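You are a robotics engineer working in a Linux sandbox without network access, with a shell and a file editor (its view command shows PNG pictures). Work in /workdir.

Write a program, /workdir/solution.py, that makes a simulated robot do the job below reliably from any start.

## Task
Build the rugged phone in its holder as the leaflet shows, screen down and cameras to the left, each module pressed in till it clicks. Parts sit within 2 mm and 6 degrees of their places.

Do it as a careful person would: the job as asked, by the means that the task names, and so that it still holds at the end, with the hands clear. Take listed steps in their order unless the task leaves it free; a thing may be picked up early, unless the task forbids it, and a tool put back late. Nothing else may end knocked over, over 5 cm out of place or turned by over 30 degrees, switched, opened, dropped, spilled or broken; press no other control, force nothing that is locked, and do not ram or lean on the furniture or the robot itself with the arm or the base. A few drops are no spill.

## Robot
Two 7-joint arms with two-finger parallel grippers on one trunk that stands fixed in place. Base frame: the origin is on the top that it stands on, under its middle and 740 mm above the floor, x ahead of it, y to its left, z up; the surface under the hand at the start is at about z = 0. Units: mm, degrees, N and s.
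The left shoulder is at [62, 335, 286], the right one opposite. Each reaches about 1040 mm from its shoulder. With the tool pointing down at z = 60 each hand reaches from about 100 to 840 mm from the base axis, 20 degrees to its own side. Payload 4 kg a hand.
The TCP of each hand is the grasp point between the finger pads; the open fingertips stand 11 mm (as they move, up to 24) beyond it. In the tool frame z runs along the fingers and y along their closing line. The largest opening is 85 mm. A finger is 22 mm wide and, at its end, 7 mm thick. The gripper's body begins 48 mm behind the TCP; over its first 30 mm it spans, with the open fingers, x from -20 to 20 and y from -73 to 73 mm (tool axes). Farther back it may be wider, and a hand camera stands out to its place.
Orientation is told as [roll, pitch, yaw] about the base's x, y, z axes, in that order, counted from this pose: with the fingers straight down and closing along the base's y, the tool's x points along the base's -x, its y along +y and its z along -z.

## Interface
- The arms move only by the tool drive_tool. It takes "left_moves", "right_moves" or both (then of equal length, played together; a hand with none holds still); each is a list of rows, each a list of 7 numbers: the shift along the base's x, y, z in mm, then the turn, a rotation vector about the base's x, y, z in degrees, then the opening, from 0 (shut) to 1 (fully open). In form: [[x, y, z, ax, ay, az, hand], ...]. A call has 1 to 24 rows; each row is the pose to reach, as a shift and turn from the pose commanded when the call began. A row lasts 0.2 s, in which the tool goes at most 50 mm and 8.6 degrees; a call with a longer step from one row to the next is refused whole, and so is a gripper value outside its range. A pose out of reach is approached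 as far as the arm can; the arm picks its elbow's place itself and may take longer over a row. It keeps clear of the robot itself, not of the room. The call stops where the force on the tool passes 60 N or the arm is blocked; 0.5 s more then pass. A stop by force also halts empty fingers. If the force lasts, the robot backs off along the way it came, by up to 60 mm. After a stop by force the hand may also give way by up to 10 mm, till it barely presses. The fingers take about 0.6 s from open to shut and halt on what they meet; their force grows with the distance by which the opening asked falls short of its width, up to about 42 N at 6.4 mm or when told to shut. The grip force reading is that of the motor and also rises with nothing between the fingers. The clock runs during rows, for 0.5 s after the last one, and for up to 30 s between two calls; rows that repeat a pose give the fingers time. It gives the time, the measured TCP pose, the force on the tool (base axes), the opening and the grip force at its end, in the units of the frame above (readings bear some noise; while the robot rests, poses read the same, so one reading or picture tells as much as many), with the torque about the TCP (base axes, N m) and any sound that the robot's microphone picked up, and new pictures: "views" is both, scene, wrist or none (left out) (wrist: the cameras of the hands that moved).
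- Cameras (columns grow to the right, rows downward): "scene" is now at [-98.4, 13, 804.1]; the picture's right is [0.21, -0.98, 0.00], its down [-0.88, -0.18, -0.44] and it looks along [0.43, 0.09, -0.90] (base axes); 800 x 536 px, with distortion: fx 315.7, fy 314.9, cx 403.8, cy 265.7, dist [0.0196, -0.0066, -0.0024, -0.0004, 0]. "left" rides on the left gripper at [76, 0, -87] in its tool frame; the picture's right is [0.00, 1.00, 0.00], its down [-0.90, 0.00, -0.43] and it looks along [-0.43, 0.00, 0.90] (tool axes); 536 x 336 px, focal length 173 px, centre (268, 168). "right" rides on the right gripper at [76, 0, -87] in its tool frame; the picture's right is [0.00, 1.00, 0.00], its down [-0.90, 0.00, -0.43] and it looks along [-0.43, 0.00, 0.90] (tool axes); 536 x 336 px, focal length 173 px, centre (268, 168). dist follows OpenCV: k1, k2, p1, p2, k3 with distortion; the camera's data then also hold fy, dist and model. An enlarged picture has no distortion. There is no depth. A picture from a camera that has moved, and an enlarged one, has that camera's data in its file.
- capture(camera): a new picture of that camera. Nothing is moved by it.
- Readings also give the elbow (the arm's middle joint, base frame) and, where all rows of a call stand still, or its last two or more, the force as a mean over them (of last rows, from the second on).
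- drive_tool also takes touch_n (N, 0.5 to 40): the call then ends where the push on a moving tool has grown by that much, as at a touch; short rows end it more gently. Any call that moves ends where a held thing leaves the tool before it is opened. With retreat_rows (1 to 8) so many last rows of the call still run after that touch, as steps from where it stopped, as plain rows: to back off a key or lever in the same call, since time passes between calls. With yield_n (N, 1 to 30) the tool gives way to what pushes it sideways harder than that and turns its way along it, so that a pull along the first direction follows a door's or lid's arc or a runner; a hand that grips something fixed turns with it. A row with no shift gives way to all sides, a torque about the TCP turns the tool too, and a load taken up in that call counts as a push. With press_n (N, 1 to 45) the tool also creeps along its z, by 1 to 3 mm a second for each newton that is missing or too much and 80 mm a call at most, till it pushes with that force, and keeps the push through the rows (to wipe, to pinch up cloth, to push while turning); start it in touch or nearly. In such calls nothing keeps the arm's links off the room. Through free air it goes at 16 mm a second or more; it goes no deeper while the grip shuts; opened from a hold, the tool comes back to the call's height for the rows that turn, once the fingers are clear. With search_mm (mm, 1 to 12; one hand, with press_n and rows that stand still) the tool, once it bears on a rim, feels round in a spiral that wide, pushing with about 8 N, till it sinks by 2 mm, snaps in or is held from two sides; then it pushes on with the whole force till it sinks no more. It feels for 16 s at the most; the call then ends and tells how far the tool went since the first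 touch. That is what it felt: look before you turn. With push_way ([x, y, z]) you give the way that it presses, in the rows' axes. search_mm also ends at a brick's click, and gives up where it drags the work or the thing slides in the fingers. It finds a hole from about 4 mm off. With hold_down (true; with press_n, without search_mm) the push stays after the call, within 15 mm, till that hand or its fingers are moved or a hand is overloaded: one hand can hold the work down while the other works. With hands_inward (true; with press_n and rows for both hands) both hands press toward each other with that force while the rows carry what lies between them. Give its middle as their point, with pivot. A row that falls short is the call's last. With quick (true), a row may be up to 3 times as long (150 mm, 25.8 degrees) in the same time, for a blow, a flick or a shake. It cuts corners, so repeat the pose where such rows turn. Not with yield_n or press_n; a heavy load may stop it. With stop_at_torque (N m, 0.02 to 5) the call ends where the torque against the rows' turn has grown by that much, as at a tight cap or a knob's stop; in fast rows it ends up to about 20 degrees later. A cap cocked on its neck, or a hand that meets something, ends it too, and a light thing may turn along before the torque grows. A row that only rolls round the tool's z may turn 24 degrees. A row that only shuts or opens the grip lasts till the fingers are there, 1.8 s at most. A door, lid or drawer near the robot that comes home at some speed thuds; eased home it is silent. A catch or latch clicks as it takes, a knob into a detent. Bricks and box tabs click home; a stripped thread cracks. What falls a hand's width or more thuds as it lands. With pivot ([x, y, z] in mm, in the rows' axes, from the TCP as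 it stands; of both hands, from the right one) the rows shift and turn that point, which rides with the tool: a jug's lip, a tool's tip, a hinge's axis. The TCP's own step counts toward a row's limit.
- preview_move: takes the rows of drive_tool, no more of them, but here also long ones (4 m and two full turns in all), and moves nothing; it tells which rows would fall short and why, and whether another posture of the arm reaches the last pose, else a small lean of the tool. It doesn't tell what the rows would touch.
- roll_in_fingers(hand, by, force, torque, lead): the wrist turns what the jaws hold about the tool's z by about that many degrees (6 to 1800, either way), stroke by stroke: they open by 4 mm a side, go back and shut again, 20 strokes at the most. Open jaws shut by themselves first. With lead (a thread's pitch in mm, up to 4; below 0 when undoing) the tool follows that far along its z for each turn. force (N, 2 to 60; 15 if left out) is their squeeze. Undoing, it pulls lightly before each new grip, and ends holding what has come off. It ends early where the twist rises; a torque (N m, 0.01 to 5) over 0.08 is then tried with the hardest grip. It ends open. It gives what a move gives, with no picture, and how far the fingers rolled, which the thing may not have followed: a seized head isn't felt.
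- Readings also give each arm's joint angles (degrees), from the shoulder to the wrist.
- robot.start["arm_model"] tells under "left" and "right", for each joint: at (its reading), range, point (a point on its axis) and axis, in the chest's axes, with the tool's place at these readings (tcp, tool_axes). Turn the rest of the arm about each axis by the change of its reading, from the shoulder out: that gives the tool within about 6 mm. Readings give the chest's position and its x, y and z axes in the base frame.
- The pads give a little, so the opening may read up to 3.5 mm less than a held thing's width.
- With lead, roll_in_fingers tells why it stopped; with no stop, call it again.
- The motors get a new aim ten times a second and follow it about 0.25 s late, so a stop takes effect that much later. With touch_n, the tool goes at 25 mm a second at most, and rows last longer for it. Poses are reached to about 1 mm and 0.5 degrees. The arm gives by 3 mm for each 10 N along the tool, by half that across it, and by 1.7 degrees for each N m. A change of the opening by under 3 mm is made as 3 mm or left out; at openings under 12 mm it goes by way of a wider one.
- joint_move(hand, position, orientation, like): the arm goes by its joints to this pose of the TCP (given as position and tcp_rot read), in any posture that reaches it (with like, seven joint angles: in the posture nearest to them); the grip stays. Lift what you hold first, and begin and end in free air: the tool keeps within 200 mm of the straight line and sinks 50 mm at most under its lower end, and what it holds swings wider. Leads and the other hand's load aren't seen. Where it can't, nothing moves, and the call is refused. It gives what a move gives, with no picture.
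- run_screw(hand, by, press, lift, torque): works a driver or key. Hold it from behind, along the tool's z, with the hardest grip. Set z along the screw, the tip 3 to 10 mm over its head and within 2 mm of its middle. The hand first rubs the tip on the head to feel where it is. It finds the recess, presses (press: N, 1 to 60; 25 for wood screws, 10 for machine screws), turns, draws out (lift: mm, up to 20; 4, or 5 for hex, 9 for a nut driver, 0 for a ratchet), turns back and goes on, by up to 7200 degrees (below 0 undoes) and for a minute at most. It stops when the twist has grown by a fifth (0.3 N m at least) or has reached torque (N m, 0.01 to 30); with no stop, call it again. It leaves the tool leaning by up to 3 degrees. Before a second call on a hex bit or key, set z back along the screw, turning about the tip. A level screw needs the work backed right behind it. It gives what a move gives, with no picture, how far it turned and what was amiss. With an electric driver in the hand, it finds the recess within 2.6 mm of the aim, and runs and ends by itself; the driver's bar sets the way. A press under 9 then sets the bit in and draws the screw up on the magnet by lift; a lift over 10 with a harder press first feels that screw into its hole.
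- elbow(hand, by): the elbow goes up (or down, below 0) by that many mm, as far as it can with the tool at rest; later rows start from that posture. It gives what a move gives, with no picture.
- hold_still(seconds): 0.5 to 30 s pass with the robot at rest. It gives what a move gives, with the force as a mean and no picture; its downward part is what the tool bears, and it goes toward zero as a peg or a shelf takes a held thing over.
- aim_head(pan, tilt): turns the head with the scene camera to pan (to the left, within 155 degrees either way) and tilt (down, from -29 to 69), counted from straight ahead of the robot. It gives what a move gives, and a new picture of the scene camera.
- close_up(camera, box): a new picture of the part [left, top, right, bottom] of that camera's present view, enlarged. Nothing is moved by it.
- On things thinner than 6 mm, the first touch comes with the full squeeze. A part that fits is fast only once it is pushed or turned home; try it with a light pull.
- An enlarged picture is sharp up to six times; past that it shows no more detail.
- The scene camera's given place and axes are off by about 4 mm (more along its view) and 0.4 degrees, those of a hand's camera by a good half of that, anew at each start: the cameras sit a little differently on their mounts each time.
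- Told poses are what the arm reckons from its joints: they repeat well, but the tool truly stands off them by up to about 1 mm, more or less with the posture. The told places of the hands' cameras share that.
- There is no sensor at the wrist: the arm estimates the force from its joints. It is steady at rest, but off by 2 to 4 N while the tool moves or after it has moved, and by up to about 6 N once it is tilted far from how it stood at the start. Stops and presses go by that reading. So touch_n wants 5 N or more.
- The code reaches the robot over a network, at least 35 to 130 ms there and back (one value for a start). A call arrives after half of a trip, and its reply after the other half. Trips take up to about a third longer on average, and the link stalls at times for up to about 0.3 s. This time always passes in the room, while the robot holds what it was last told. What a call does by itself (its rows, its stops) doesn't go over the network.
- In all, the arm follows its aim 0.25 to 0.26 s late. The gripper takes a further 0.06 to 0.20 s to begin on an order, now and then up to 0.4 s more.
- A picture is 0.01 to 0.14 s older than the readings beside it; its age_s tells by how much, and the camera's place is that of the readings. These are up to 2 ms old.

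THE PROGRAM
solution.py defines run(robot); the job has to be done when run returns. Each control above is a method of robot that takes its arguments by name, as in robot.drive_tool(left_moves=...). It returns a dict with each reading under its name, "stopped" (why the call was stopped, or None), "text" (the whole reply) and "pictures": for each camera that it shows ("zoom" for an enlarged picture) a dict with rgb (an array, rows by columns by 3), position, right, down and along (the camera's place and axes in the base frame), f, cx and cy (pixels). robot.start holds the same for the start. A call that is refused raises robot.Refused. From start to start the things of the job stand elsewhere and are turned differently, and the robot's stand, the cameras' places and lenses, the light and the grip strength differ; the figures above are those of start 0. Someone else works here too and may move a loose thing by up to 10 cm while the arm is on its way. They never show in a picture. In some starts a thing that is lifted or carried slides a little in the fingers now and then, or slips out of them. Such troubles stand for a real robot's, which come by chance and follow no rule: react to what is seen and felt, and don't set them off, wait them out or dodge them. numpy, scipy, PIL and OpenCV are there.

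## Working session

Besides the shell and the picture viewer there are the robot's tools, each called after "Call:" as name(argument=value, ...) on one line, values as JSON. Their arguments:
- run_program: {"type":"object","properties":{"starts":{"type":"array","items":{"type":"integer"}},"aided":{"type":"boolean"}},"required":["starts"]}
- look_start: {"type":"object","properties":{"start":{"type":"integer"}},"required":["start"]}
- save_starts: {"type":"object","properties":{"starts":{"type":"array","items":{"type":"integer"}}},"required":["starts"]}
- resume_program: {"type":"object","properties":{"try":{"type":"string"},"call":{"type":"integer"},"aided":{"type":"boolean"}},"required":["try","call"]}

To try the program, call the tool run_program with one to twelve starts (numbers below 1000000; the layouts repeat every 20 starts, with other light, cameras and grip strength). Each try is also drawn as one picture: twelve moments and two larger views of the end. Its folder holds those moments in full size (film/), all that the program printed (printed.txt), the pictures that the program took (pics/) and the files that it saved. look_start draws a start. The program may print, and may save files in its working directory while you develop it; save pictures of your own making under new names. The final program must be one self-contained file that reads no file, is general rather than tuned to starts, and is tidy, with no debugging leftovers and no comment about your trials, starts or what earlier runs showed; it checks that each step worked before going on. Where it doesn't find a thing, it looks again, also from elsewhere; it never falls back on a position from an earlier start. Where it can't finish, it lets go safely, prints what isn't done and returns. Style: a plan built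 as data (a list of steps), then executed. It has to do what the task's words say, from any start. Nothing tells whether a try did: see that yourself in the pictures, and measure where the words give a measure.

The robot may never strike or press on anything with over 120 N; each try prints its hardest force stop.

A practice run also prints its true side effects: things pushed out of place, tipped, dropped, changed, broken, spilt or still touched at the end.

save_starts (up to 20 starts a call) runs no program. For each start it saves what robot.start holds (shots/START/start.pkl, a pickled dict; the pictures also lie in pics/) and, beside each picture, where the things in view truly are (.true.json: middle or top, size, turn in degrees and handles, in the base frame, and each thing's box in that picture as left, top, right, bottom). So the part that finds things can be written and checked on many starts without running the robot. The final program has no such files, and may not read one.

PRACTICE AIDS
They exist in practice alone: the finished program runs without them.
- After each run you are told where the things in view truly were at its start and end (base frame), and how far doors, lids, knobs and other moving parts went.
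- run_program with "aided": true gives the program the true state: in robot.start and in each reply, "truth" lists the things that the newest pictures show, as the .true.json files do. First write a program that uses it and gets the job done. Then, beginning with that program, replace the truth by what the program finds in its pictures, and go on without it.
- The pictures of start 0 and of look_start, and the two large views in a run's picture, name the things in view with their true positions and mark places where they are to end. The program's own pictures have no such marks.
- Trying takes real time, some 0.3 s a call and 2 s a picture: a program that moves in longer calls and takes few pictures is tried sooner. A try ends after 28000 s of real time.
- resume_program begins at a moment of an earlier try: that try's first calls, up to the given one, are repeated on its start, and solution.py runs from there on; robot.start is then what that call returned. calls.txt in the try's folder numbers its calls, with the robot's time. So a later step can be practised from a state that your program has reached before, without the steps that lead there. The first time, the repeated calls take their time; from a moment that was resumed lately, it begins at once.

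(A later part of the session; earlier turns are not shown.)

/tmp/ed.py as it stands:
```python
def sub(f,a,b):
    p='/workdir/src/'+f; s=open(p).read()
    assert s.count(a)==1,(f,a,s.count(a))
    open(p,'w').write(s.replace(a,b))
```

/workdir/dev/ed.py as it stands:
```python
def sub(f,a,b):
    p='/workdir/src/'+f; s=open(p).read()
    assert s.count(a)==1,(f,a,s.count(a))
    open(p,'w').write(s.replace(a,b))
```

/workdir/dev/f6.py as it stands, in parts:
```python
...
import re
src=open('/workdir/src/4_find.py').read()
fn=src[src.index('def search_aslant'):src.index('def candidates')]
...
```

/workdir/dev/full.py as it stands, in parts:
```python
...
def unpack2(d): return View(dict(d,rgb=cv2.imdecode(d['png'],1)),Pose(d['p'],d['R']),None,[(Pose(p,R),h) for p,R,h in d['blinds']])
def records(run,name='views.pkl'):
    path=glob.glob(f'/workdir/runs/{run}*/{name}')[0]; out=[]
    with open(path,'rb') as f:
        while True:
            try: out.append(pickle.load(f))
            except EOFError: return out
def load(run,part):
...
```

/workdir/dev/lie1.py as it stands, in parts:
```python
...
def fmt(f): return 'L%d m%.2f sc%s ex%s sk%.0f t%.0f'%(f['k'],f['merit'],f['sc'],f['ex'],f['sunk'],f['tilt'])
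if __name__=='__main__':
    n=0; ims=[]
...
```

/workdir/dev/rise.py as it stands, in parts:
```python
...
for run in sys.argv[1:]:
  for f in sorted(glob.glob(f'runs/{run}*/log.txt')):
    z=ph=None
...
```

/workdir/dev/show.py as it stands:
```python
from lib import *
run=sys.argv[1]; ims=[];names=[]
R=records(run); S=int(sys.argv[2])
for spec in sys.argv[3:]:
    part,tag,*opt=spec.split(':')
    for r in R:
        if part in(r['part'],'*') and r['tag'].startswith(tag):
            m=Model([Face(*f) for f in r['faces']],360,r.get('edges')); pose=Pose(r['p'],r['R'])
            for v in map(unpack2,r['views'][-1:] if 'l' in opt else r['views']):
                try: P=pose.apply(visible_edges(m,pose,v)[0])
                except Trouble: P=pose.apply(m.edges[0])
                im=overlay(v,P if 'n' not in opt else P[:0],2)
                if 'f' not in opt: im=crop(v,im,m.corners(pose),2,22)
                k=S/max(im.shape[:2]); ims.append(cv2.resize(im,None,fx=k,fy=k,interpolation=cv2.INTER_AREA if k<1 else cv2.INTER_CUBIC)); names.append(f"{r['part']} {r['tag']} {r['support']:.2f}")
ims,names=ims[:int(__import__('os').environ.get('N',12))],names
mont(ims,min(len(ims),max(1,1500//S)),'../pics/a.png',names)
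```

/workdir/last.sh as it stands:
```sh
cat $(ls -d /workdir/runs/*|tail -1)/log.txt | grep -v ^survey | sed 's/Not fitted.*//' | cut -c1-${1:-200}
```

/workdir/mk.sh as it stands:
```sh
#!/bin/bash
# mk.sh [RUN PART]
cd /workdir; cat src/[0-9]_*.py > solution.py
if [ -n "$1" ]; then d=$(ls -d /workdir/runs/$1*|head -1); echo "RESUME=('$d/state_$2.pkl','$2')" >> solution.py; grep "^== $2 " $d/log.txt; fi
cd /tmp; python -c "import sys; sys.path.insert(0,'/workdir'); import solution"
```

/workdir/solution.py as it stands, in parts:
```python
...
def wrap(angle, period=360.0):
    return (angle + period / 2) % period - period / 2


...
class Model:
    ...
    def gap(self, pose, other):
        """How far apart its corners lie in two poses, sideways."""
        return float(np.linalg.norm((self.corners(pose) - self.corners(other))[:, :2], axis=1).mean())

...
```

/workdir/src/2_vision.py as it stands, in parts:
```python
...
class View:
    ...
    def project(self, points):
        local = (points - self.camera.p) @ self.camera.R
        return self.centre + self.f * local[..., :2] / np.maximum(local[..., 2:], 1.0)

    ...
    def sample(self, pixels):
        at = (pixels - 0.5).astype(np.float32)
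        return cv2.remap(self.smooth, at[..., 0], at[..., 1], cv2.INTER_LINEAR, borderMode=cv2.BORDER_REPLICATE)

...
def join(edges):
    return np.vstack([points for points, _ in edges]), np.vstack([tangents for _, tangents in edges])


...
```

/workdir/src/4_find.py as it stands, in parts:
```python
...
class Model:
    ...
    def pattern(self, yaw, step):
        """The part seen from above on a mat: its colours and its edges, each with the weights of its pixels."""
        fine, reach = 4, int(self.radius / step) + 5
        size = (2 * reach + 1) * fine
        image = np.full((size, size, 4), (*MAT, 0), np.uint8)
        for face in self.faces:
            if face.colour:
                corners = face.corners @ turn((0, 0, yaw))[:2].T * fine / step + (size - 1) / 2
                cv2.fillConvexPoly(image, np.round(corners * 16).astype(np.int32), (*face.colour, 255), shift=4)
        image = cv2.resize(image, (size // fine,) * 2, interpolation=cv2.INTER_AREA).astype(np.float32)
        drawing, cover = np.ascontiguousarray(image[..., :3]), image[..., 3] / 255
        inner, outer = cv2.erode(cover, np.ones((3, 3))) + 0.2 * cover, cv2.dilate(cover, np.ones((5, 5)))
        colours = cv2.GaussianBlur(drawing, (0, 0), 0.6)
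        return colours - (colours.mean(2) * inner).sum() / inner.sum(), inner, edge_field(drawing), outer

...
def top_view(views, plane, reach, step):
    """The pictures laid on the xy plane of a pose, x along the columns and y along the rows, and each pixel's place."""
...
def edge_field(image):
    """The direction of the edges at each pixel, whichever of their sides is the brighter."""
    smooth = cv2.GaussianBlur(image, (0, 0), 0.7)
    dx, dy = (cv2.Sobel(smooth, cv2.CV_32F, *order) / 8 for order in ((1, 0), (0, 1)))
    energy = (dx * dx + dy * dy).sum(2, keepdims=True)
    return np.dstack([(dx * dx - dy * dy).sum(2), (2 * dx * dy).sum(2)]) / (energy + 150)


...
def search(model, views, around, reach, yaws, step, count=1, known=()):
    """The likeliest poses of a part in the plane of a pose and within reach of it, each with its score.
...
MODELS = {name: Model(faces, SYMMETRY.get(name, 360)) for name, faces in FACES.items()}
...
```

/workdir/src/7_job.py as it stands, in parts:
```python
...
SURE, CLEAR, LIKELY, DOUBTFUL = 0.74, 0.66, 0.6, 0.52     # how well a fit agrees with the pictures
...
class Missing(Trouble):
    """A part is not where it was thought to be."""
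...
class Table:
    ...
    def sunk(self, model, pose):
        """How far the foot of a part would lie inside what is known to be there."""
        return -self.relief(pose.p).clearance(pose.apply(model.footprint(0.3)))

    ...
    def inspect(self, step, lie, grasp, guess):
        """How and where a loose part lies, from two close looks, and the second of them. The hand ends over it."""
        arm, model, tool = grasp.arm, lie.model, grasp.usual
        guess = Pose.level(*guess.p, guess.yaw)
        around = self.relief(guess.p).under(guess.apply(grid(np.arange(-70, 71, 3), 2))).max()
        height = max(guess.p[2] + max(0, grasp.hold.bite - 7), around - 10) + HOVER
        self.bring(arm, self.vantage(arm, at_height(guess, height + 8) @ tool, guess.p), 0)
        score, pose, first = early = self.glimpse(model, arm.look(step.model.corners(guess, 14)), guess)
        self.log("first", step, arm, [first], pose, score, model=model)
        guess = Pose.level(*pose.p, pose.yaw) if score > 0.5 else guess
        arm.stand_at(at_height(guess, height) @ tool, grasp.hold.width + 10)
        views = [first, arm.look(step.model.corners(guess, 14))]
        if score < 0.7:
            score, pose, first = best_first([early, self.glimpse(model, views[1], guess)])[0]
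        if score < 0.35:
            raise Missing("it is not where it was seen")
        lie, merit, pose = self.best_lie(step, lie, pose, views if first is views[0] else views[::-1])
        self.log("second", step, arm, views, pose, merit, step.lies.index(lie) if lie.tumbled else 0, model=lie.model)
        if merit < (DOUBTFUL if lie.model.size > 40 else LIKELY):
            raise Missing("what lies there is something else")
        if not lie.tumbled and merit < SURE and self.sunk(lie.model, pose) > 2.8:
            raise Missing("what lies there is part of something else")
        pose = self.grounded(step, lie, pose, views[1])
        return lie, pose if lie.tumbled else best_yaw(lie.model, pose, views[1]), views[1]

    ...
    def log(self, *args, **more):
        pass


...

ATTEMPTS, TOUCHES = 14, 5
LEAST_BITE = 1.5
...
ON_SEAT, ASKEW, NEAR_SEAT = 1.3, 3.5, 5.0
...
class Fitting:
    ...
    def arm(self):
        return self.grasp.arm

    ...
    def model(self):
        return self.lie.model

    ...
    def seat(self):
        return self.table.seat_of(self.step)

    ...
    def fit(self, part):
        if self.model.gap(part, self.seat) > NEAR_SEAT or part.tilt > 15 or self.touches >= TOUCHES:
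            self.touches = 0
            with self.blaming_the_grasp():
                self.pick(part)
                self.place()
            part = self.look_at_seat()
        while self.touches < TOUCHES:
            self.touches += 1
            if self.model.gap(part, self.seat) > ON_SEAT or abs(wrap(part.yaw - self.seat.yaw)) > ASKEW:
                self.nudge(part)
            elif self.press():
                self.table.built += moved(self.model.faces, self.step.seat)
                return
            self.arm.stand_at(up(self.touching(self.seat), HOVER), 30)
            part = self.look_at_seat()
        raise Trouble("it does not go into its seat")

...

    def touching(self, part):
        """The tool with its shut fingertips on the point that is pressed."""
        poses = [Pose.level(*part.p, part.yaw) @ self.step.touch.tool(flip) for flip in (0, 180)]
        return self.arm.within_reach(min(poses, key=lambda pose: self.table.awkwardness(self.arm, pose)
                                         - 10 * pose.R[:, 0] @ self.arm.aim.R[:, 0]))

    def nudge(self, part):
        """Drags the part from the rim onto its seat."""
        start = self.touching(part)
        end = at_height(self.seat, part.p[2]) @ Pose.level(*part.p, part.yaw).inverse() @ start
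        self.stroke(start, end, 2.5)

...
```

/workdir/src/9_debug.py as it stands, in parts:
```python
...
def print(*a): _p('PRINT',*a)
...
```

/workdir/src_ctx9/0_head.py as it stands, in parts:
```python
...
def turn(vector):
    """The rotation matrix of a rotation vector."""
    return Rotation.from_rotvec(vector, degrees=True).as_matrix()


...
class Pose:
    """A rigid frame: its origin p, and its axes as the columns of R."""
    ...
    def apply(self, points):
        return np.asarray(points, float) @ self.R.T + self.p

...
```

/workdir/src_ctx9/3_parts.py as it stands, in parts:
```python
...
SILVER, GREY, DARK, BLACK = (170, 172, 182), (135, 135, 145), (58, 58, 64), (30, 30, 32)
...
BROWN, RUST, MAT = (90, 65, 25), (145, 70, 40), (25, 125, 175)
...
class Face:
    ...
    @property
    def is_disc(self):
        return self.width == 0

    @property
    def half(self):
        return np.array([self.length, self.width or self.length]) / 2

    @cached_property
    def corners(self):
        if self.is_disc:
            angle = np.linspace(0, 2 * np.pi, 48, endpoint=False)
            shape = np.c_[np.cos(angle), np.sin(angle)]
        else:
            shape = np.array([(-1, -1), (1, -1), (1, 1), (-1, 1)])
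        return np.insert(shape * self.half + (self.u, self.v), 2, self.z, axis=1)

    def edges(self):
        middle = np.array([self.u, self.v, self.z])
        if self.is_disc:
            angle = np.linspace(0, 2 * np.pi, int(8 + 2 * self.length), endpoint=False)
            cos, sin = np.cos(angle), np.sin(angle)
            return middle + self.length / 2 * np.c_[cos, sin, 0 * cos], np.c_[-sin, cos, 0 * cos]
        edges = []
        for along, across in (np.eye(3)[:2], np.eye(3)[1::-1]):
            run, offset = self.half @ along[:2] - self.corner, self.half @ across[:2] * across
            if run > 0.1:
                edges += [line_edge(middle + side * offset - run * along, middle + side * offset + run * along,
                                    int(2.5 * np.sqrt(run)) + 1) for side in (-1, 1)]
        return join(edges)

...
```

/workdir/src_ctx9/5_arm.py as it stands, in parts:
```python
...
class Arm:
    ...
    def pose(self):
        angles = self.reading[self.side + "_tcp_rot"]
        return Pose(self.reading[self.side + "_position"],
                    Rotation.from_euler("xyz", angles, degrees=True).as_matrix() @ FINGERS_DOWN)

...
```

```bash
cd /workdir; for p in board card shield small; do python dev/ev.py 051_start92 $p | cut -c1-250 | grep -E "seated|press|HEARD|phone"; done; python dev/ev.py 051_start92 medium | cut -c1-220 | head -24
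```

```text
314 board phone l (322.8 130.5 20.42 y-90.3 t0.2) s=0.87  
354 board seated l (322.9 166.2 25.00 y-91.4 t0.1) s=0.88 [-0.04 -0.11 1.00 | -0.1 0.0 -1.1] 
board press [0.5 -0.9] -1.1:12 -1.0:20 -0.6:26snap -0.4:33 
HEARD pop call 228 [press, go, follow, drive]
364 board seated l (323.0 166.2 25.00 y-91.2 t0.2) s=0.83 [-0.02 -0.03 1.00 | -0.2 0.1 -0.9] 
board press [0.4 -0.7] -1.1:12 -0.9:21 -0.3:28snap -0.2:34 
HEARD pop call 238 [press, go, follow, drive]
375 board seated l (322.9 166.0 25.00 y-91.2 t0.1) s=0.82 [0.14 -0.07 1.00 | -0.1 0.1 -0.9] 
board press [0.1 -0.6] -0.9:12 -0.8:20 -0.5:28snap -0.4:35 
535 card phone r (323.0 130.1 20.47 y-90.1 t0.1) s=0.84  
571 card seated r (306.1 161.7 27.00 y-89.6 t0.7) s=0.96 [-0.14 0.19 1.00 | -0.4 0.6 0.5] 
card press [0.2 -0.6] -0.3:6 -0.1:10 0.1:15 0.3:21 1.5:23snap 1.6:27 
598 shield phone l (323.3 130.6 20.19 y-90.0 t0.1) s=0.76  
641 shield seated l (342.8 162.0 27.00 y-90.4 t0.3) s=0.92 [0.11 2.53 1.00 | 0.3 0.0 -0.4] 
650 shield seated l (340.3 161.8 27.00 y-91.4 t0.6) s=0.92 [0.26 0.00 1.00 | 0.6 -0.3 -1.4] 
shield press [0.5 0.1] 0.0:8 1.3:14snap 1.6:21 
673 small phone r (322.8 130.7 19.82 y-90.2 t0.7) s=0.82  
714 small seated r (338.6 181.6 27.00 y-93.2 t0.1) s=0.81 [0.09 -0.26 1.00 | 0.1 0.1 -3.0] 
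small press [0.2 -0.9] -0.5:3 -0.2:8 0.9:13snap 1.0:18 
## 051_start92 11 steps END real 1593 rss 271
medium call 478 real 942
738 medium phone l (323.7 130.3 20.34 y-90.0 t0.1) s=0.80  
747 medium first l (239.2 469.7 13.00 y-80.3 t0.0) s=0.80  
750 medium second l (239.0 469.7 13.75 y-80.3 t0.6) s=0.88 0 
766 medium gripped l  [0.24 1.71 25.90 | t4.1] u -4 21 w11.2 g18 F[1 4 2]
773 medium in hand l (323.0 180.3 40.80 y-90.3 t0.4) s=0.97 [0.30 -0.13 0.00 | -0.5 -0.1 -0.5] 
781 medium down l  [0.07 -0.07 -0.07 | -0.1 0.1 -0.2] 3.32 w10.8 g19 F[1 2 2]
781 medium in hand l (323.9 181.3 29.61 y-90.6 t0.2) s=1.00 [0.01 -0.02 0.00 | -0.3 -0.1 -0.8] 
784 medium seated l (323.4 181.5 27.00 y-85.0 t0.1) s=0.86 [-0.21 -0.20 1.00 | 0.1 0.1 5.0] 
HEARD snap call 518 [stroke, go, follow, drive]
792 medium seated l (323.7 181.5 27.00 y-82.4 t0.5) s=0.96 [-0.15 0.15 1.00 | 0.0 0.5 7.6] 
800 medium seated l (323.9 181.4 27.00 y-85.1 t0.1) s=0.95 [-0.03 0.28 1.00 | 0.1 0.1 4.8] 
808 medium seated l (323.9 181.4 27.00 y-85.1 t0.3) s=0.94 [-0.07 0.32 1.00 | 0.1 0.3 4.9] 
816 medium seated l (324.0 181.1 27.00 y-84.7 t0.4) s=0.95 [0.21 0.39 1.00 | 0.2 0.3 5.3] 
824 medium seated l (324.0 181.1 27.00 y-85.3 t0.3) s=0.94 [0.24 0.43 1.00 | 0.1 0.3 4.7] 
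PRINT medium camera: it does not go into its seat
830 medium first l (323.6 181.3 26.00 y-85.0 t0.0) s=0.84  
832 medium second l (323.3 181.3 25.73 y-85.8 t1.4) s=0.89 0 
850 medium gripped l  [0.70 0.36 30.15 | t0.2] u 0 21 w7.9 g0 F[1 2 9]
PRINT medium camera: the fingers missed it
870 medium phone r (322.9 130.5 20.34 y-90.1 t0.2) s=0.80  
873 medium first r (323.1 181.6 26.05 y-85.0 t0.0) s=0.84  
876 medium second r (322.8 181.5 26.01 y-85.5 t1.1) s=0.89 0 
```

```bash
cd /workdir; python dev/ev.py 051_start96 cover | cut -c1-200 | head -22; cd dev; N=6 python show.py 051_start96 330 cover:second >/dev/null
```

```text
## 051_start96 17 steps END real 1831 rss 271
cover call 724 real 1252
1111 cover phone r (373.2 29.6 20.42 y-90.0 t0.4) s=0.79  
1124 cover first r (473.3 -5.5 2.00 y101.0 t0.0) s=0.44  
1128 cover second r (473.8 -3.6 -0.21 y101.1 t0.6) s=0.68 0 
1138 cover gripped r  [-0.14 -0.04 24.30 | t0.1] v 0 74 w63.9 g18 F[ 1  0 -1]
STOPPED 1142.8 drive_tool [fit, place, carry_over, follow, drive] stopped in row 20 (right hand): the held thing left the tool; the comm [array([399.,   5.,  67.])]
PRINT back cover: the right arm did not finish a move: stopped in row 20 (right hand): the held thing left the tool; the commanded pose is now the measured one
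HITS 4 [(0, 421, -4, 2, -142, 0, 0.41)]
HITS 5 [(0, 421, -8, 13, -142, 0, 0.4), (0, 424, -2, 27, -141, 28, 0.36), (0, 414, -14, 24, -142, 28, 0.32)]
1242 cover first r (415.5 -14.2 2.00 y-139.6 t0.0) s=0.42  
1247 cover second r (417.7 -5.1 19.55 y-139.1 t24.7) s=0.54 0 
PRINT back cover: what lies there is part of something else
HITS 8 [(0, 419, -2, 25, -137, 28, 0.5), (0, 425, -3, 24, -133, 28, 0.47), (0, 420, -6, 13, -142, 0, 0.41)]
1289 cover first r (422.2 -5.7 2.00 y-140.7 t0.0) s=0.43  
1293 cover second r (418.0 -5.2 19.47 y-139.1 t24.8) s=0.63 0 
PRINT back cover: what lies there is part of something else
HITS 9 []
HITS 10 [(0, 421, -8, 13, -141, 0, 0.39), (0, 423, -5, 26, -143, 28, 0.35)]
1378 cover phone l (372.9 30.1 19.58 y-90.2 t0.6) s=0.70  
1385 cover first l (411.8 -22.0 2.00 y-141.1 t0.0) s=0.37  
1390 cover second l (425.4 -5.5 17.21 y-139.0 t22.8) s=0.61 0 
```

View /workdir/pics/a.png

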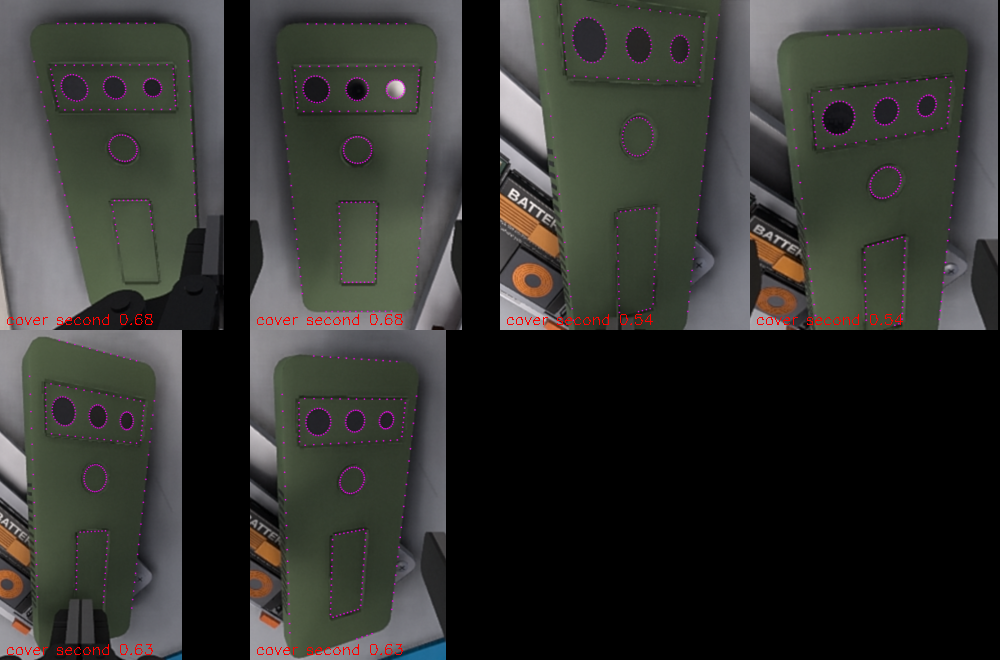

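```bash
cd /workdir; grep -B2 -H "pop" runs/0*/log.txt | grep -v '^--' | sed 's#runs/##; s#/log.txt##' | cut -c1-170 | head -50
```

```text
009_start15-208/210 board press r  [1.39 1.03 -0.75 | -0.0 0.3 0.2] 11.40 w0.0 g30 F[-3.3 -1.9 12.4]  
009_start15-209/212 board press r  [1.09 1.03 -0.05 | -0.0 0.3 0.1] 16.50 w0.0 g30 F[-4.3 -3.8 17.5] snap 
009_start15:HEARD pop
029_start4-1233 cell seated l (372.9 11.5 25.00 y-90.4 t1.1) s=0.77 [0.23 -0.45 1.00 | 1.1 -0.1 -0.3] 
029_start4-cell press [0.7 -0.3] -1.7:9 -0.9:14snap -0.6:21 
029_start4:HEARD pop call 772 ['press', 'go', 'follow', 'drive']
038_start53-805 cell seated l (372.8 -38.8 25.00 y-90.4 t0.5) s=0.83 [0.51 0.02 1.00 | 0.4 -0.4 -0.2] 
038_start53-cell press [0.6 -1.0] -1.5:9 -1.3:13 -0.9:18snap -0.8:24 
038_start53:HEARD pop call 560 ['press', 'go', 'follow', 'drive']
038_start56-788 cell seated l (373.5 11.5 25.00 y-90.4 t0.1) s=0.73 [0.12 0.15 1.00 | 0.0 0.1 -0.4] 
038_start56-cell press [0.7 -0.3] -1.6:8 -1.2:13snap -1.0:21 
038_start56:HEARD pop call 533 ['press', 'go', 'follow', 'drive']
051_start92-354 board seated l (322.9 166.2 25.00 y-91.4 t0.1) s=0.88 [-0.04 -0.11 1.00 | -0.1 0.0 -1.1] 
051_start92-board press [0.5 -0.9] -1.1:12 -1.0:20 -0.6:26snap -0.4:33 
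051_start92:HEARD pop call 228 ['press', 'go', 'follow', 'drive']
051_start92-364 board seated l (323.0 166.2 25.00 y-91.2 t0.2) s=0.83 [-0.02 -0.03 1.00 | -0.2 0.1 -0.9] 
051_start92-board press [0.4 -0.7] -1.1:12 -0.9:21 -0.3:28snap -0.2:34 
051_start92:HEARD pop call 238 ['press', 'go', 'follow', 'drive']
```

```bash
cd /workdir/dev; python - <<'E'
from ed import sub
sub('7_job.py','''        while self.touches < TOUCHES:
            self.touches += 1
            if self.model.gap(part, self.seat) > ON_SEAT or abs(wrap(part.yaw - self.seat.yaw)) > ASKEW:
                self.nudge(part)
''','''        while self.touches < TOUCHES:
            self.touches += 1
            if not self.is_on_seat(part):
                self.nudge(part)
''')
sub('7_job.py','''    def touching(self, part):
''','''    def is_on_seat(self, part):
        """Whether the part lies well enough to be pressed. With each touch a little less is asked."""
        amiss = max(self.model.gap(part, self.seat) / ON_SEAT, abs(wrap(part.yaw - self.seat.yaw)) / ASKEW)
        return self.arm.clicked or amiss < 1 + 0.15 * (self.touches - 1)

    def touching(self, part):
''')
sub('7_job.py','''        if score < 0.35:
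            raise Missing("it is not where it was seen")''','''        if score < 0.3:
            raise Missing("it is not where it was seen")''')
sub('7_job.py','''        if merit < (DOUBTFUL if lie.model.size > 40 else LIKELY):
            raise Missing("what lies there is something else")
        if not lie.tumbled and merit < SURE and self.sunk(lie.model, pose) > 2.8:
''','''        easily_mistaken = step.model.size < 40
        if merit < (LIKELY if easily_mistaken else DOUBTFUL):
            raise Missing("what lies there is something else")
        if easily_mistaken and not lie.tumbled and merit < SURE and self.sunk(lie.model, pose) > 2.8:
''')
E
cd ..; ./mk.sh 051_start96 cover; echo "ONLY='cover'" >> solution.py;  python dev/ev.py 051_start93 link | cut -c1-170 | grep -v " first "| head -50
```

```text
== cover call 724 real 1252
## 051_start93 20 steps END real 2033 rss 271
link call 650 real 1187
936 link phone l (373.2 -20.3 20.34 y-90.0 t0.3) s=0.73  
946 link second l (314.0 214.7 13.18 y-66.3 t1.4) s=0.94 0 
954 link gripped l  [-5.65 0.17 27.87 | t0.1] v 0 20 w9.9 g28 F[1 1 3]
STOPPED 960.2 drive_tool [fit, place, carry_over, follow, drive] stopped in row 4 (left hand): the held thing left the tool; the comman [array([293.,   7.,  37.])]
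PRINT power link: the left arm did not finish a move: stopped in row 4 (left hand): the held thing left the tool; the commanded pose is now the measured one
HITS 3 [(1, 310, 19, 2, -120, 0, 0.84), (2, 308, 17, 2, 150, 0, 0.73), (0, 307, 14, 2, 60, 0, 0.72), (0, 307, 14, 2, 57, 0, 0.71)]
1002 link second r (309.9 19.8 -0.31 y-120.8 t1.6) s=0.72 1 
1019 link gripped r  [-0.03 -8.54 26.70 | t30.1] u -30 28.05 w14.7 g0 F[0 0 1]
PRINT power link: the fingers missed it
1040 link second l (308.5 18.7 -0.39 y-118.7 t1.0) s=0.82 1 
1063 link second r (307.1 12.3 -2.92 y61.4 t0.7) s=0.63 0 
PRINT power link: what lies there is part of something else
1085 link second l (308.6 18.4 -0.34 y-119.1 t2.2) s=0.84 1 
1104 link second l (308.9 18.5 -0.15 y-118.6 t2.0) s=0.62 1 
1122 link gripped l  [-0.10 5.17 26.40 | t30.1] u -30 28.05 w18.0 g22 F[2 2 3]
1132 link turned l  [206.71 -147.87 18.04 | t92.1] -30 [220.00 -133.70 22.50 | t62.0] w18.0 g22 F[2 2 0]
HITS 4 [(4, 184, -161, 2, -100, 0, 0.79), (3, 184, -162, 2, 83, 0, 0.59), (2, 191, -163, 2, -104, 0, 0.55), (2, 239, -212, 13, -41, 0, 0.53)]
1174 link second r (184.6 -161.4 0.21 y-98.2 t1.3) s=0.68 4 
1192 link gripped r  [-7.74 0.12 26.10 | t17.9] v -18 28.05 w18.0 g23 F[-1 -1  5]
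1202 link turned r  [356.73 -162.72 8.00 | t169.8] -18 [356.50 -181.50 22.80 | t61.9] w18.0 g23 F[-1  1 -1]
HITS 5 [(4, 351, -160, 2, -80, 0, 0.82), (4, 351, -160, 2, -81, 0, 0.81), (3, 351, -159, 2, 91, 0, 0.56), (3, 363, -158, 2, -79, 0, 0.55)]
1246 link second r (351.9 -160.9 -0.18 y-77.4 t1.0) s=0.70 4 
1263 link gripped r  [-7.71 0.23 26.40 | t17.9] v -18 28.05 w18.0 g17 F[-1 -1  3]
1270 link turned r  [347.29 -161.92 8.07 | t169.8] -18 [347.40 -181.00 22.90 | t61.9] w18.0 g16 F[-2  1 -1]
HITS 6 [(4, 345, -156, 2, -73, 0, 0.79), (4, 345, -156, 2, -68, 0, 0.79), (1, 346, -157, 2, -157, 0, 0.58), (2, 344, -159, 2, 113, 0, 0.57)]
1314 link second r (346.2 -156.7 -0.39 y-70.5 t1.1) s=0.71 4 
1332 link gripped r  [-7.49 -0.19 26.50 | t18.1] v -18 28.05 w18.0 g17 F[-2 -1  2]
1339 link turned r  [341.80 -157.56 8.44 | t170.3] -18 [341.90 -176.90 22.90 | t62.2] w18.0 g18 F[-1  0 -1]
HITS 7 [(4, 342, -156, 2, -73, 0, 0.8), (4, 342, -156, 2, -76, 0, 0.78), (3, 342, -155, 2, 95, 0, 0.57), (2, 282, -208, 2, -41, 0, 0.56)]
1383 link second r (342.5 -156.2 0.31 y-74.4 t0.8) s=0.72 4 
1400 link gripped r  [-7.26 0.22 26.50 | t17.9] v -18 28.05 w18.0 g16 F[-1  1  0]
1407 link turned r  [354.06 -157.57 8.86 | t169.7] -18 [354.20 -176.80 23.30 | t61.8] w18.0 g17 F[-2  0  0]
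HITS 8 [(0, 352, -155, 2, -174, 0, 0.91), (0, 352, -155, 2, -171, 0, 0.91), (0, 352, -155, 2, -171, 0, 0.9), (2, 349, -156, 2, 96, 0, 0.78)]
1450 link second l (352.4 -155.1 -0.32 y-173.5 t1.4) s=0.91 0 
1459 link gripped l  [-5.79 0.25 26.90 | t0.2] v 0 20 w9.9 g28 F[1 1 0]
1465 link in hand l (359.0 -9.0 38.83 y-90.2 t0.6) s=0.95 [-0.44 0.13 -0.06 | 0.1 0.6 -0.2] 
1471 link down l  [-0.11 0.06 -0.21 | 0.3 -0.1 -0.1] 2.09 w9.9 g28 F[ 0  1 -2]
1471 link in hand l (358.9 -9.5 28.40 y-89.6 t0.5) s=1.00 [0.01 -0.02 0.06 | -0.3 -0.6 0.2] 
1474 link seated l (359.3 -9.8 27.00 y-88.7 t0.7) s=0.90 [0.06 0.14 1.00 | -0.3 -0.7 1.2] 
link press [0.3 -0.4] -0.5:6 -0.2:12 0.0:18 1.6:23snap 1.6:27 
```

Call:
resume_program(try="051_start96", call=724)

```text
start 96: the program ran to its end; ended at 1217 s after 75 calls; force stops 0; side effects: none; picture: runs/052_start96/film.png
truly, at the start (base frame, mm): screen frame middle [206.0, 8.0, 16.0], turned -91.0 degrees; vibration coin motor middle [350.0, 377.0, 15.0], turned -133.0 degrees; earpiece middle [431.0, 379.0, 16.0], turned -135.0 degrees; antenna block middle [447.0, 300.0, 16.0], turned -135.0 degrees; main board middle [403.0, -193.0, 16.0], turned -109.0 degrees; charge board middle [479.0, 341.0, 16.0], turned -124.0 degrees; loudspeaker middle [285.0, 295.0, 16.0], turned -127.0 degrees; copper shield middle [415.0, 259.0, 15.0], turned -130.0 degrees; card module middle [318.0, 336.0, 15.0], turned -123.0 degrees; large camera middle [398.0, 338.0, 17.0], turned -129.0 degrees; medium camera middle [382.0, 418.0, 16.0], turned -136.0 degrees; small camera middle [383.0, 218.0, 16.0], turned -128.0 degrees; phone cell middle [324.0, -165.0, 17.0], turned -110.0 degrees; charging coil middle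 [294.0, -235.0, 14.0], turned -107.0 degrees; red power link middle [363.0, 293.0, 17.0], turned -128.0 degrees; orange bridge ribbon middle [361.0, -288.0, 17.0], turned -111.0 degrees
truly, at the end (base frame, mm): screen frame middle [373.0, 30.0, 23.0], turned -90.0 degrees; vibration coin motor middle [355.0, 98.0, 26.0], turned -107.0 degrees; earpiece middle [373.0, 98.0, 27.0], turned -90.0 degrees; antenna block middle [391.0, 98.0, 27.0], turned -90.0 degrees; main board middle [373.0, 66.0, 27.0], turned -91.0 degrees; charge board middle [386.0, -28.0, 27.0], turned -90.0 degrees; loudspeaker middle [360.0, -28.0, 27.0], turned -90.0 degrees; copper shield middle [390.0, 62.0, 28.0], turned -90.0 degrees; card module middle [356.0, 62.0, 28.0], turned -89.0 degrees; large camera middle [357.0, 81.0, 29.0], turned -91.0 degrees; medium camera middle [374.0, 81.0, 29.0], turned -180.0 degrees; small camera middle [390.0, 81.0, 29.0], turned -90.0 degrees; phone cell middle [373.0, 12.0, 28.0], turned -90.0 degrees; charging coil middle [363.0, 6.0, 32.0], turned -90.0 degrees; red power link middle [359.0, 41.0, 29.0], turned -90.0 degrees; orange bridge ribbon middle [385.0, 12.0, 29.0], turned -90.0 degrees
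```

```bash
cd /workdir; ./last.sh | cut -c1-180
```

```text
== cover call 724 real 880
1111 cover phone r (373.2 29.6 20.11 y-90.0 t0.6) s=0.80  
1124 cover first r (473.3 -5.5 2.00 y101.0 t0.0) s=0.44  
1128 cover second r (473.6 -3.8 0.66 y101.1 t0.4) s=0.67 0 
1139 cover gripped r  [-0.10 0.09 23.40 | t0.0] v 0 74 w63.9 g18 F[1 0 1]
1146 cover in hand r (372.9 28.7 42.82 y-90.7 t4.4) s=0.81 [0.22 -0.20 0.01 | 0.4 -4.2 -0.4] 
1158 cover down r  [0.37 -0.18 -3.13 | -0.1 0.2 0.2] 1.50 w63.9 g19 F[-2 -2 10]
1158 cover in hand r (373.0 30.1 28.68 y-90.4 t2.1) s=0.80 [0.00 -0.30 0.01 | -1.3 -2.1 -0.1] 
1171 cover down r  [0.66 -0.01 -2.55 | 0.2 0.3 0.2] 1.50 w63.9 g18 F[-3 -3 10]
1171 cover in hand r (373.2 29.7 28.17 y-90.4 t2.8) s=0.76 [0.74 0.09 0.01 | 0.5 -3.1 -0.1] 
1184 cover down r  [0.80 -0.05 -2.44 | -0.1 0.1 0.3] 1.50 w63.9 g18 F[-2 -1  9]
1184 cover in hand r (373.4 29.5 27.87 y-90.3 t2.6) s=0.73 [0.37 0.27 0.01 | 0.9 -2.5 0.1] 
1198 cover down r  [0.75 0.02 -2.38 | -0.3 0.1 0.1] 1.50 w63.9 g18 F[-1 -1  9]
1198 cover in hand r (374.0 30.1 27.79 y-89.6 t1.7) s=0.88 [-0.11 0.48 -0.00 | -1.2 -1.6 0.5] 
1202 cover seated r (373.2 29.1 25.00 y-89.7 t0.2) s=0.92 [0.46 0.04 1.00 | -0.1 -0.2 0.4] 
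cover press [0.7 0.3] -2.2:10 -2.0:16 -1.9:23 -0.7:27snap -0.6:31 
PRINT Stopped at the finger grip: enough. 
END real 1034 rss 177
```

```bash
cd /workdir; python - <<'E'
import glob,re
for f in sorted(glob.glob('runs/0[3-5]*/log.txt')):
    out=[]; last=None; pend=False
    for l in open(f):
        w=l.split()
        if len(w)>6 and w[2]=='second' and float(w[9][2:])>0.6:
            last=w[10] if len(w)>10 else '?'
            if pend: out[-1]+='>'+last; pend=False
        if len(w)>6 and w[2]=='turned':
            m=re.search(r'\[(\S+) (\S+) (\S+) \|.*?\] (\S+) ',l); out.append('%s:%s(p%s z%.0f)'%(w[1],last,m[4],float(m[3]))); pend=True
    if out: print(f.split('/')[1],' '.join(out))
E
awk '$2+0>1143 && $2+0<1160' runs/051_start96/calls.txt; cat exp/tumble.py
```

```text
031_start11 shield:3(p-18 z10)>0 link:1(p-30 z10)>4 link:2(p-18 z9)>0
031_start13 shield:1(p-24 z16)>1 shield:1(p-30 z18)>2 shield:2(p-18 z10)>0 ribbon:1(p0 z13)>1 ribbon:1(p-30 z16)>2 ribbon:2(p-8 z7)>1 ribbon:1(p-30 z16)>2 ribbon:2(p-4 z8)>2 ribbon:2(p-18 z6)>0 link:2(p-18 z9)>0
031_start2 shield:1(p-30 z18)>1 shield:1(p-30 z18)>2 shield:2(p0 z13)>0 small:2(p-18 z9)>0 window:1(p-30 z18)>2 window:2(p-18 z10)>0
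031_start5 ribbon:1(p-30 z16)>2 ribbon:2(p-4 z8)>2 ribbon:2(p-18 z7)>0
031_start6 card:1(p-30 z19)>3 card:3(p-18 z10)>0 shield:3(p-8 z20)>0 link:1(p-30 z11)>4 link:2(p-18 z8)>0
031_start8 small:2(p-8 z3)>0
035_start42 shield:1(p-30 z19)>3 shield:3(p-18 z10)>0
035_start48 reader:1(p-30 z18)>0
047_start69 earpiece:1(p-4 z9)>0
048_start84 medium:2(p-18 z9)>0
051_start93 link:1(p-30 z18)>4 link:4(p-18 z8)>4 link:4(p-18 z8)>4 link:4(p-18 z8)>4 link:4(p-18 z9)>0
748 1144.4 s drive_tool
749 1145.6 s drive_tool
750 1146.9 s drive_tool
751 1150.6 s joint_move
752 1154.3 s joint_move
753 1156.0 s drive_tool
754 1157.4 s drive_tool
755 1157.5 s close_up
756 1157.6 s close_up
757 1157.8 s close_up
758 1157.9 s close_up

# ---- experiment: make parts tumble; go on with the next part after a failure
_rng=[None]; _todo={}; TUMBLE_P=0.6; SEED=0
TUMBLE=('antenna','earpiece','motor','speaker','card','shield','small','medium','large','ribbon','link','coil','grip','reader','window')
_i5=Fitting.__init__
def _i6(self,table,step):
    _i5(self,table,step); st=table.arms[0].robot.start
    if _rng[0] is None: _rng[0]=np.random.default_rng(int(abs(st['left_position'][0]*1000+st['right_position'][1]*77))+SEED)
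    _todo[step.part]=step.part in TUMBLE and _rng[0].random()<TUMBLE_P
    if _todo[step.part]: self.lie=replace(self.lie,pitch=-24)
Fitting.__init__=_i6
_carry=Fitting.carry_over
def _carry2(self,place):
    arm,rng=self.arm,_rng[0]
    if not _todo.get(self.step.part): return _carry(self,place)
    _todo[self.step.part]=False
    poses=self.table.low_path(arm,self.model,self.held,place)
    k=int(rng.integers(2,len(poses))); aim=arm.opening_aim
    arm.follow(poses[:k+1])
    tips=arm.aim.apply((0,0,20)); yaw=yaw_and_lean(arm.aim)[0]
    g=self.table.relief(tips).under(tips+grid(np.arange(-70,71,3),2)).max()
    arm.go(arm.within_reach(up(arm.aim,25)))
    T=tool_pose((*tips[:2],max(g+8,tips[2]+3)),yaw,(0,rng.uniform(55,66)))@Pose((11,0,-20))
    arm.go(arm.within_reach(T))
    _p('DROP',self.step.part,k,len(poses),_s(arm.pose@self.held),'phone uv',np.round(self.table.phone.inverse().apply((arm.pose@self.held).p)))
    arm.set_opening(aim+7); arm.drive([up(arm.aim,15)]*3); arm.set_opening(aim)
    raise Trouble('dropped on purpose')
Fitting.carry_over=_carry2
_co2=Fitting.carry_out
def _co3(self):
    try: _co2(self)
    except Trouble as t:
        _p('PRINT Stopped at',self.step.part+':',t)
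        if self.step.part not in TUMBLE: raise
Fitting.carry_out=_co3
```

```bash
cd /workdir; sed -i 's/^ATTEMPTS, TOUCHES = 14, 5/ATTEMPTS, TOUCHES = 20, 5/' src/7_job.py; ./mk.sh 051_start96 cover; echo "ONLY='cover'; GUESS=(421,-8,0,-141)" >> solution.py
```

```text
== cover call 724 real 1252
```

Call:
resume_program(try="051_start96", call=750)

```text
start 96: the program ran to its end; ended at 1353 s after 114 calls; force stops 0; side effects: none; picture: runs/053_start96/film.png
truly, at the start (base frame, mm): screen frame middle [206.0, 8.0, 16.0], turned -91.0 degrees; vibration coin motor middle [350.0, 377.0, 15.0], turned -133.0 degrees; earpiece middle [431.0, 379.0, 16.0], turned -135.0 degrees; antenna block middle [447.0, 300.0, 16.0], turned -135.0 degrees; main board middle [403.0, -193.0, 16.0], turned -109.0 degrees; charge board middle [479.0, 341.0, 16.0], turned -124.0 degrees; loudspeaker middle [285.0, 295.0, 16.0], turned -127.0 degrees; copper shield middle [415.0, 259.0, 15.0], turned -130.0 degrees; card module middle [318.0, 336.0, 15.0], turned -123.0 degrees; large camera middle [398.0, 338.0, 17.0], turned -129.0 degrees; medium camera middle [382.0, 418.0, 16.0], turned -136.0 degrees; small camera middle [383.0, 218.0, 16.0], turned -128.0 degrees; phone cell middle [324.0, -165.0, 17.0], turned -110.0 degrees; charging coil middle [294.0, -235.0, 14.0], turned -107.0 degrees; red power link middle [363.0, 293.0, 17.0], turned -128.0 degrees; orange bridge ribbon middle [361.0, -288.0, 17.0], turned -111.0 degrees
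truly, at the end (base frame, mm): screen frame middle [373.0, 30.0, 23.0], turned -90.0 degrees; vibration coin motor middle [355.0, 97.0, 26.0], turned -107.0 degrees; earpiece middle [373.0, 97.0, 27.0], turned -90.0 degrees; antenna block middle [391.0, 97.0, 27.0], turned -90.0 degrees; main board middle [373.0, 65.0, 27.0], turned -91.0 degrees; charge board middle [386.0, -29.0, 27.0], turned -90.0 degrees; loudspeaker middle [360.0, -29.0, 27.0], turned -90.0 degrees; copper shield middle [390.0, 61.0, 28.0], turned -90.0 degrees; card module middle [356.0, 61.0, 28.0], turned -89.0 degrees; large camera middle [357.0, 81.0, 29.0], turned -91.0 degrees; medium camera middle [374.0, 81.0, 29.0], turned -180.0 degrees; small camera middle [390.0, 80.0, 29.0], turned -90.0 degrees; phone cell middle [373.0, 12.0, 28.0], turned -90.0 degrees; charging coil middle [363.0, 6.0, 32.0], turned -90.0 degrees; red power link middle [359.0, 40.0, 29.0], turned -90.0 degrees; orange bridge ribbon middle [385.0, 11.0, 29.0], turned -90.0 degrees
```

```bash
cd /workdir; ./last.sh | cut -c1-180; cat exp/drop.py
```

```text
== cover call 724 real 41
1158 cover phone r (373.1 29.7 20.53 y-90.1 t0.4) s=0.56  
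1165 cover first r (400.2 -7.2 0.00 y-144.7 t0.0) s=0.39  
1169 cover second r (415.0 8.6 21.25 y-145.2 t15.1) s=0.51 0 
PRINT back cover: what lies there is something else
1210 cover first r (408.0 -0.1 0.00 y-146.5 t0.0) s=0.34  
1214 cover second r (429.4 -1.8 -5.74 y-149.4 t17.1) s=0.23 0 
PRINT back cover: what lies there is something else
HITS 2 [(0, 453, 14, 1, -135, 28, 0.51), (0, 439, 5, 2, -147, 0, 0.49), (0, 432, 18, 2, -158, 0, 0.49), (0, 419, 10, 4, -146, 28, 0.49)]
1264 cover first r (444.3 1.2 2.00 y-138.6 t0.0) s=0.37  
1268 cover second r (431.7 11.4 18.93 y-152.4 t14.0) s=0.55 0 
1290 cover phone l (372.5 29.9 19.62 y-90.0 t0.7) s=0.61  
1298 cover first l (438.2 5.1 2.00 y-149.1 t0.0) s=0.47  
1302 cover second l (431.6 11.7 19.55 y-152.6 t15.5) s=0.72 0 
1318 cover gripped l  [0.07 0.11 23.83 | t0.3] v 0 74 w63.9 g17 F[0 1 0]
1322 cover in hand l (372.9 30.0 43.20 y-90.2 t0.6) s=0.91 [0.06 0.14 -0.00 | 0.2 0.3 0.0] 
1334 cover down l  [0.44 -0.14 -0.27 | -0.1 0.0 0.2] 1.50 w63.9 g17 F[-2  0  1]
1334 cover in hand l (372.8 29.6 25.73 y-90.2 t0.2) s=0.87 [-0.00 0.07 0.00 | -0.0 -0.1 0.0] 
1338 cover seated l (372.9 29.6 25.00 y-90.1 t0.2) s=0.91 [0.23 0.31 1.00 | -0.1 0.1 -0.1] 
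cover press [0.4 -0.4] -1.4:9 -1.2:15 -0.9:22 0.0:27snap 0.1:33 
PRINT Stopped at the finger grip: enough. 
END real 287 rss 227

# ---- experiment: let parts fall on the way
_rng=[None]; _dropped=set(); DROP_P=0.5; DROP_ONLY=None
_carry=Fitting.carry_over
def _carry2(self,place):
    arm=self.arm
    if _rng[0] is None: _rng[0]=np.random.default_rng(int(abs(arm.robot.start['left_position'][0]*1000+arm.robot.start['right_position'][1]*77))+SEED)
    rng=_rng[0]
    if self.step.part in _dropped or self.lie.tumbled: return _carry(self,place)
    _dropped.add(self.step.part)
    if rng.random()>DROP_P or (DROP_ONLY and self.step.part not in DROP_ONLY): return _carry(self,place)
    poses=self.table.low_path(arm,self.model,self.held,place)
    rel=self.table.relief((poses[0].p+poses[-1].p)/2,500.0,2.0)
    w=np.array([1+3*(np.ptp(rel.under((p@self.held).apply(self.model.footprint(1.3))))>3) for p in poses],float); w[:2]=0
    k=int(rng.choice(len(poses),p=w/w.sum())); aim=arm.opening_aim
    first=max(0,k-8)
    if first: arm.follow(poses[:first])
    rows=poses[first:k+3]; rows+=[rows[-1]]*2
    R=[[*map(float,p.p-arm.aim.p),*map(float,turn_vector(p.R@arm.aim.R.T)),(aim+(7 if first+i>=k-1 else 0))/85] for i,p in enumerate(rows)]
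    arm.reading=arm.robot.drive_tool(**{arm.side+'_moves':R}); arm.aim=rows[-1] if not arm.reading['stopped'] else arm.pose
    _p('DROP',self.step.part,k,len(poses),_s(poses[k]@self.held),'phone uv',np.round(self.table.phone.inverse().apply((poses[k]@self.held).p)))
    arm.drive([up(arm.aim,6)]*3); arm.set_opening(aim)
    raise Trouble('dropped on purpose')
Fitting.carry_over=_carry2
SEED=0
```

```bash
cd /workdir/dev; cat > cv1.py <<'E'
from full import *
import os
def parts(model,view,pose,step):
    plane=pose@Pose((0,0,model.level)); colours,inner,lines,outer=model.pattern(0,step); n=len(inner)//2
    image,_=top_view([view],plane,(n+.01)*step,step); field=edge_field(image)
    count=3*inner.sum(); var=((image**2).sum(2)*inner).sum()-((image.sum(2)*inner).sum())**2/count
    c=((image*colours).sum(2)*inner).sum()/np.sqrt((var+30*count)*((colours**2).sum(2)*inner).sum())
    s=((field*lines).sum(2)*outer).sum()/np.sqrt((((field**2).sum(2)*outer).sum()+.02*outer.sum())*((lines**2).sum(2)*outer).sum())
    return c,s,image,field,lines,colours
if __name__=='__main__':
    R=[]
    for d in sorted(glob.glob('/workdir/runs/05[13]*'))+sorted(glob.glob('/workdir/runs/048*')):
        R+=[dict(r,run=os.path.basename(d)) for r in records(os.path.basename(d)) if r['tag']=='second' and r['part'] in('cover','frame','cell')]
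    pickle.dump(R,open('/tmp/big.pkl','wb'))
    rows=[]
    for name in ('cover','frame','cell'):
        m=MODELS[name]; out=[]
        for i,r in enumerate([r for r in R if r['part']==name and r['support']>.6]):
            c,s,im,f,l,col=parts(m,unpack2(r['views'][1]),Pose(r['p'],r['R']),m.grain); out.append((c,s))
            if (name=='cover' and i in(0,4,10)) or (name!='cover' and i==0):
                g=lambda x:np.repeat(np.linalg.norm(x,axis=2)[...,None]*255,3,2)
                rows.append(np.vstack([cv2.resize(x.astype(np.float32),(240,240),interpolation=0) for x in (im,g(f),g(l))]))
        print(name,np.mean(out,0),np.min(out,0))
    cv2.imwrite('/workdir/pics/a.png',np.hstack(rows)[...,::-1].clip(0,255))
E
python cv1.py
```

```text
cover [0.51 0.62] [0.37 0.52]
frame [0.85 0.76] [0.78 0.72]
cell [0.8  0.73] [0.76 0.71][ WARN:0@2.295] global loadsave.cpp:1063 imwrite_ Unsupported depth image for selected encoder is fallbacked to CV_8U.
```

View /workdir/pics/a.png

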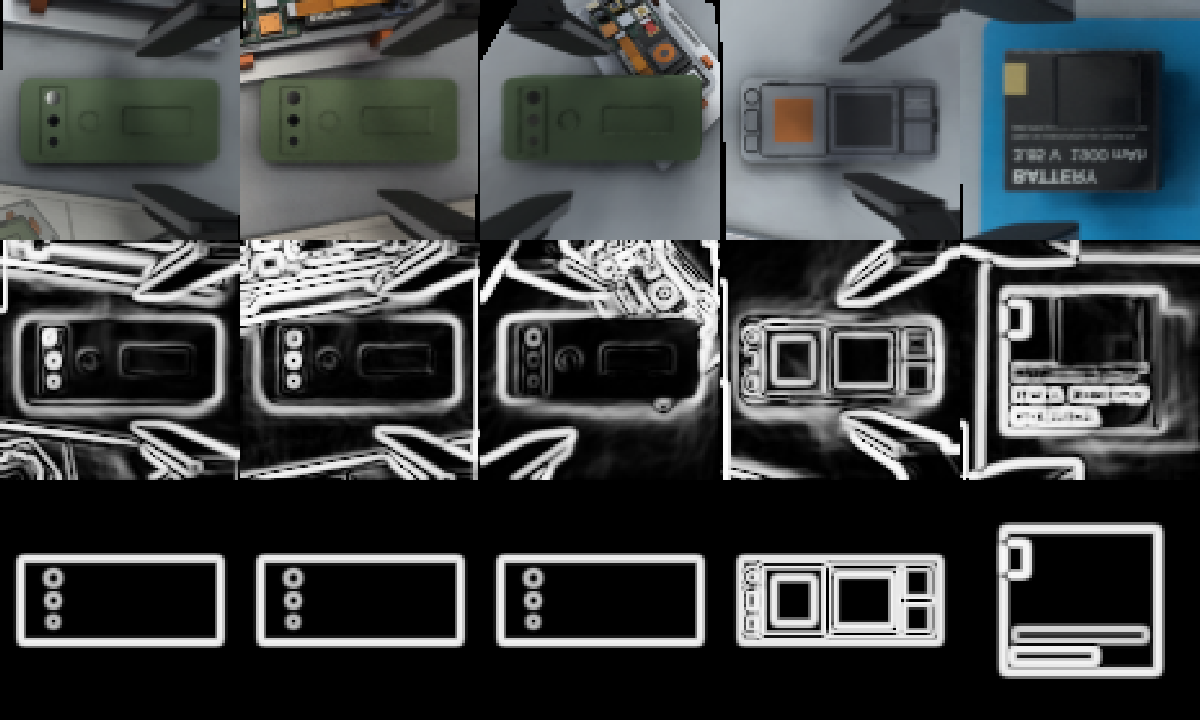

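```bash
cd /workdir/dev; python - <<'E'
from ed import sub
sub('3_parts.py','''    def edges(self):
        middle''','''    @cached_property
    def outline(self):
        """Its corners, rounded."""
        angle = np.radians(np.add.outer((0, 90, 180, 270), np.linspace(1, 89, 12))).ravel()
        out, radius = np.c_[np.cos(angle), np.sin(angle)], min(*self.half, np.inf if self.is_disc else self.corner)
        return np.insert(np.sign(out) * (self.half - radius) + out * radius + (self.u, self.v), 2, self.z, axis=1)

    def edges(self):
        middle''')
sub('4_find.py','corners = face.corners @ turn((0, 0, yaw))[:2].T','corners = face.outline @ turn((0, 0, yaw))[:2].T')
E
cat > cv2_.py <<'E'
from cv1 import *
R=pickle.load(open('/tmp/big.pkl','rb'))
for name in ('cover','frame','cell'):
    m=MODELS[name]; out=[]
    for r in [r for r in R if r['part']==name and r['support']>.6]:
        for v in r['views']: out.append(parts(m,unpack2(v),Pose(r['p'],r['R']),m.grain)[:2])
    print(name,np.mean(out,0),np.min(out,0),end=' | ')
print()
E
python cv2_.py; python - <<'E'
from ed import sub
sub('4_find.py','(*MAT, 0), np.uint8)','(*(MAT if self.size < 60 else GREY), 0), np.uint8)')
sub('4_find.py','The part seen from above on a mat: its colours and its edges, each with the weights of its pixels.','The part seen from above: its colours and its edges, each with the weights of its pixels.')
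E
python cv2_.py; python - <<'E'
from cv1 import *
R=pickle.load(open('/tmp/big.pkl','rb')); m=MODELS['cover']; C=[]
for r in [r for r in R if r['part']=='cover' and r['support']>.6]:
    v=unpack2(r['views'][1]); P=Pose(r['p'],r['R']); C.append(v.sample(v.project(P.apply([[(0,18,12),(-51,0,12),(-51,-17,12),(-51,16,12),(30,36,12)]])))[0])
print(np.median(C,0),np.std(C,0))
E
```

```text
cover [0.47 0.57] [0.26 0.27] | frame [0.76 0.68] [0.5  0.49] | cell [0.69 0.72] [0.27 0.64] | 
cover [0.48 0.57] [0.26 0.27] | frame [0.76 0.65] [0.5  0.53] | cell [0.69 0.72] [0.27 0.64] | 
[[55.99 67.2  49.31]
 [33.25 33.52 36.71]
 [45.75 45.16 46.4 ]
 [35.39 37.03 40.28]
 [64.25 64.74 67.26]] [[ 7.74  7.89  6.49]
 [34.96 34.5  32.05]
 [31.44 30.68 28.48]
 [43.96 41.67 39.35]
 [13.04 12.97 13.69]]
```

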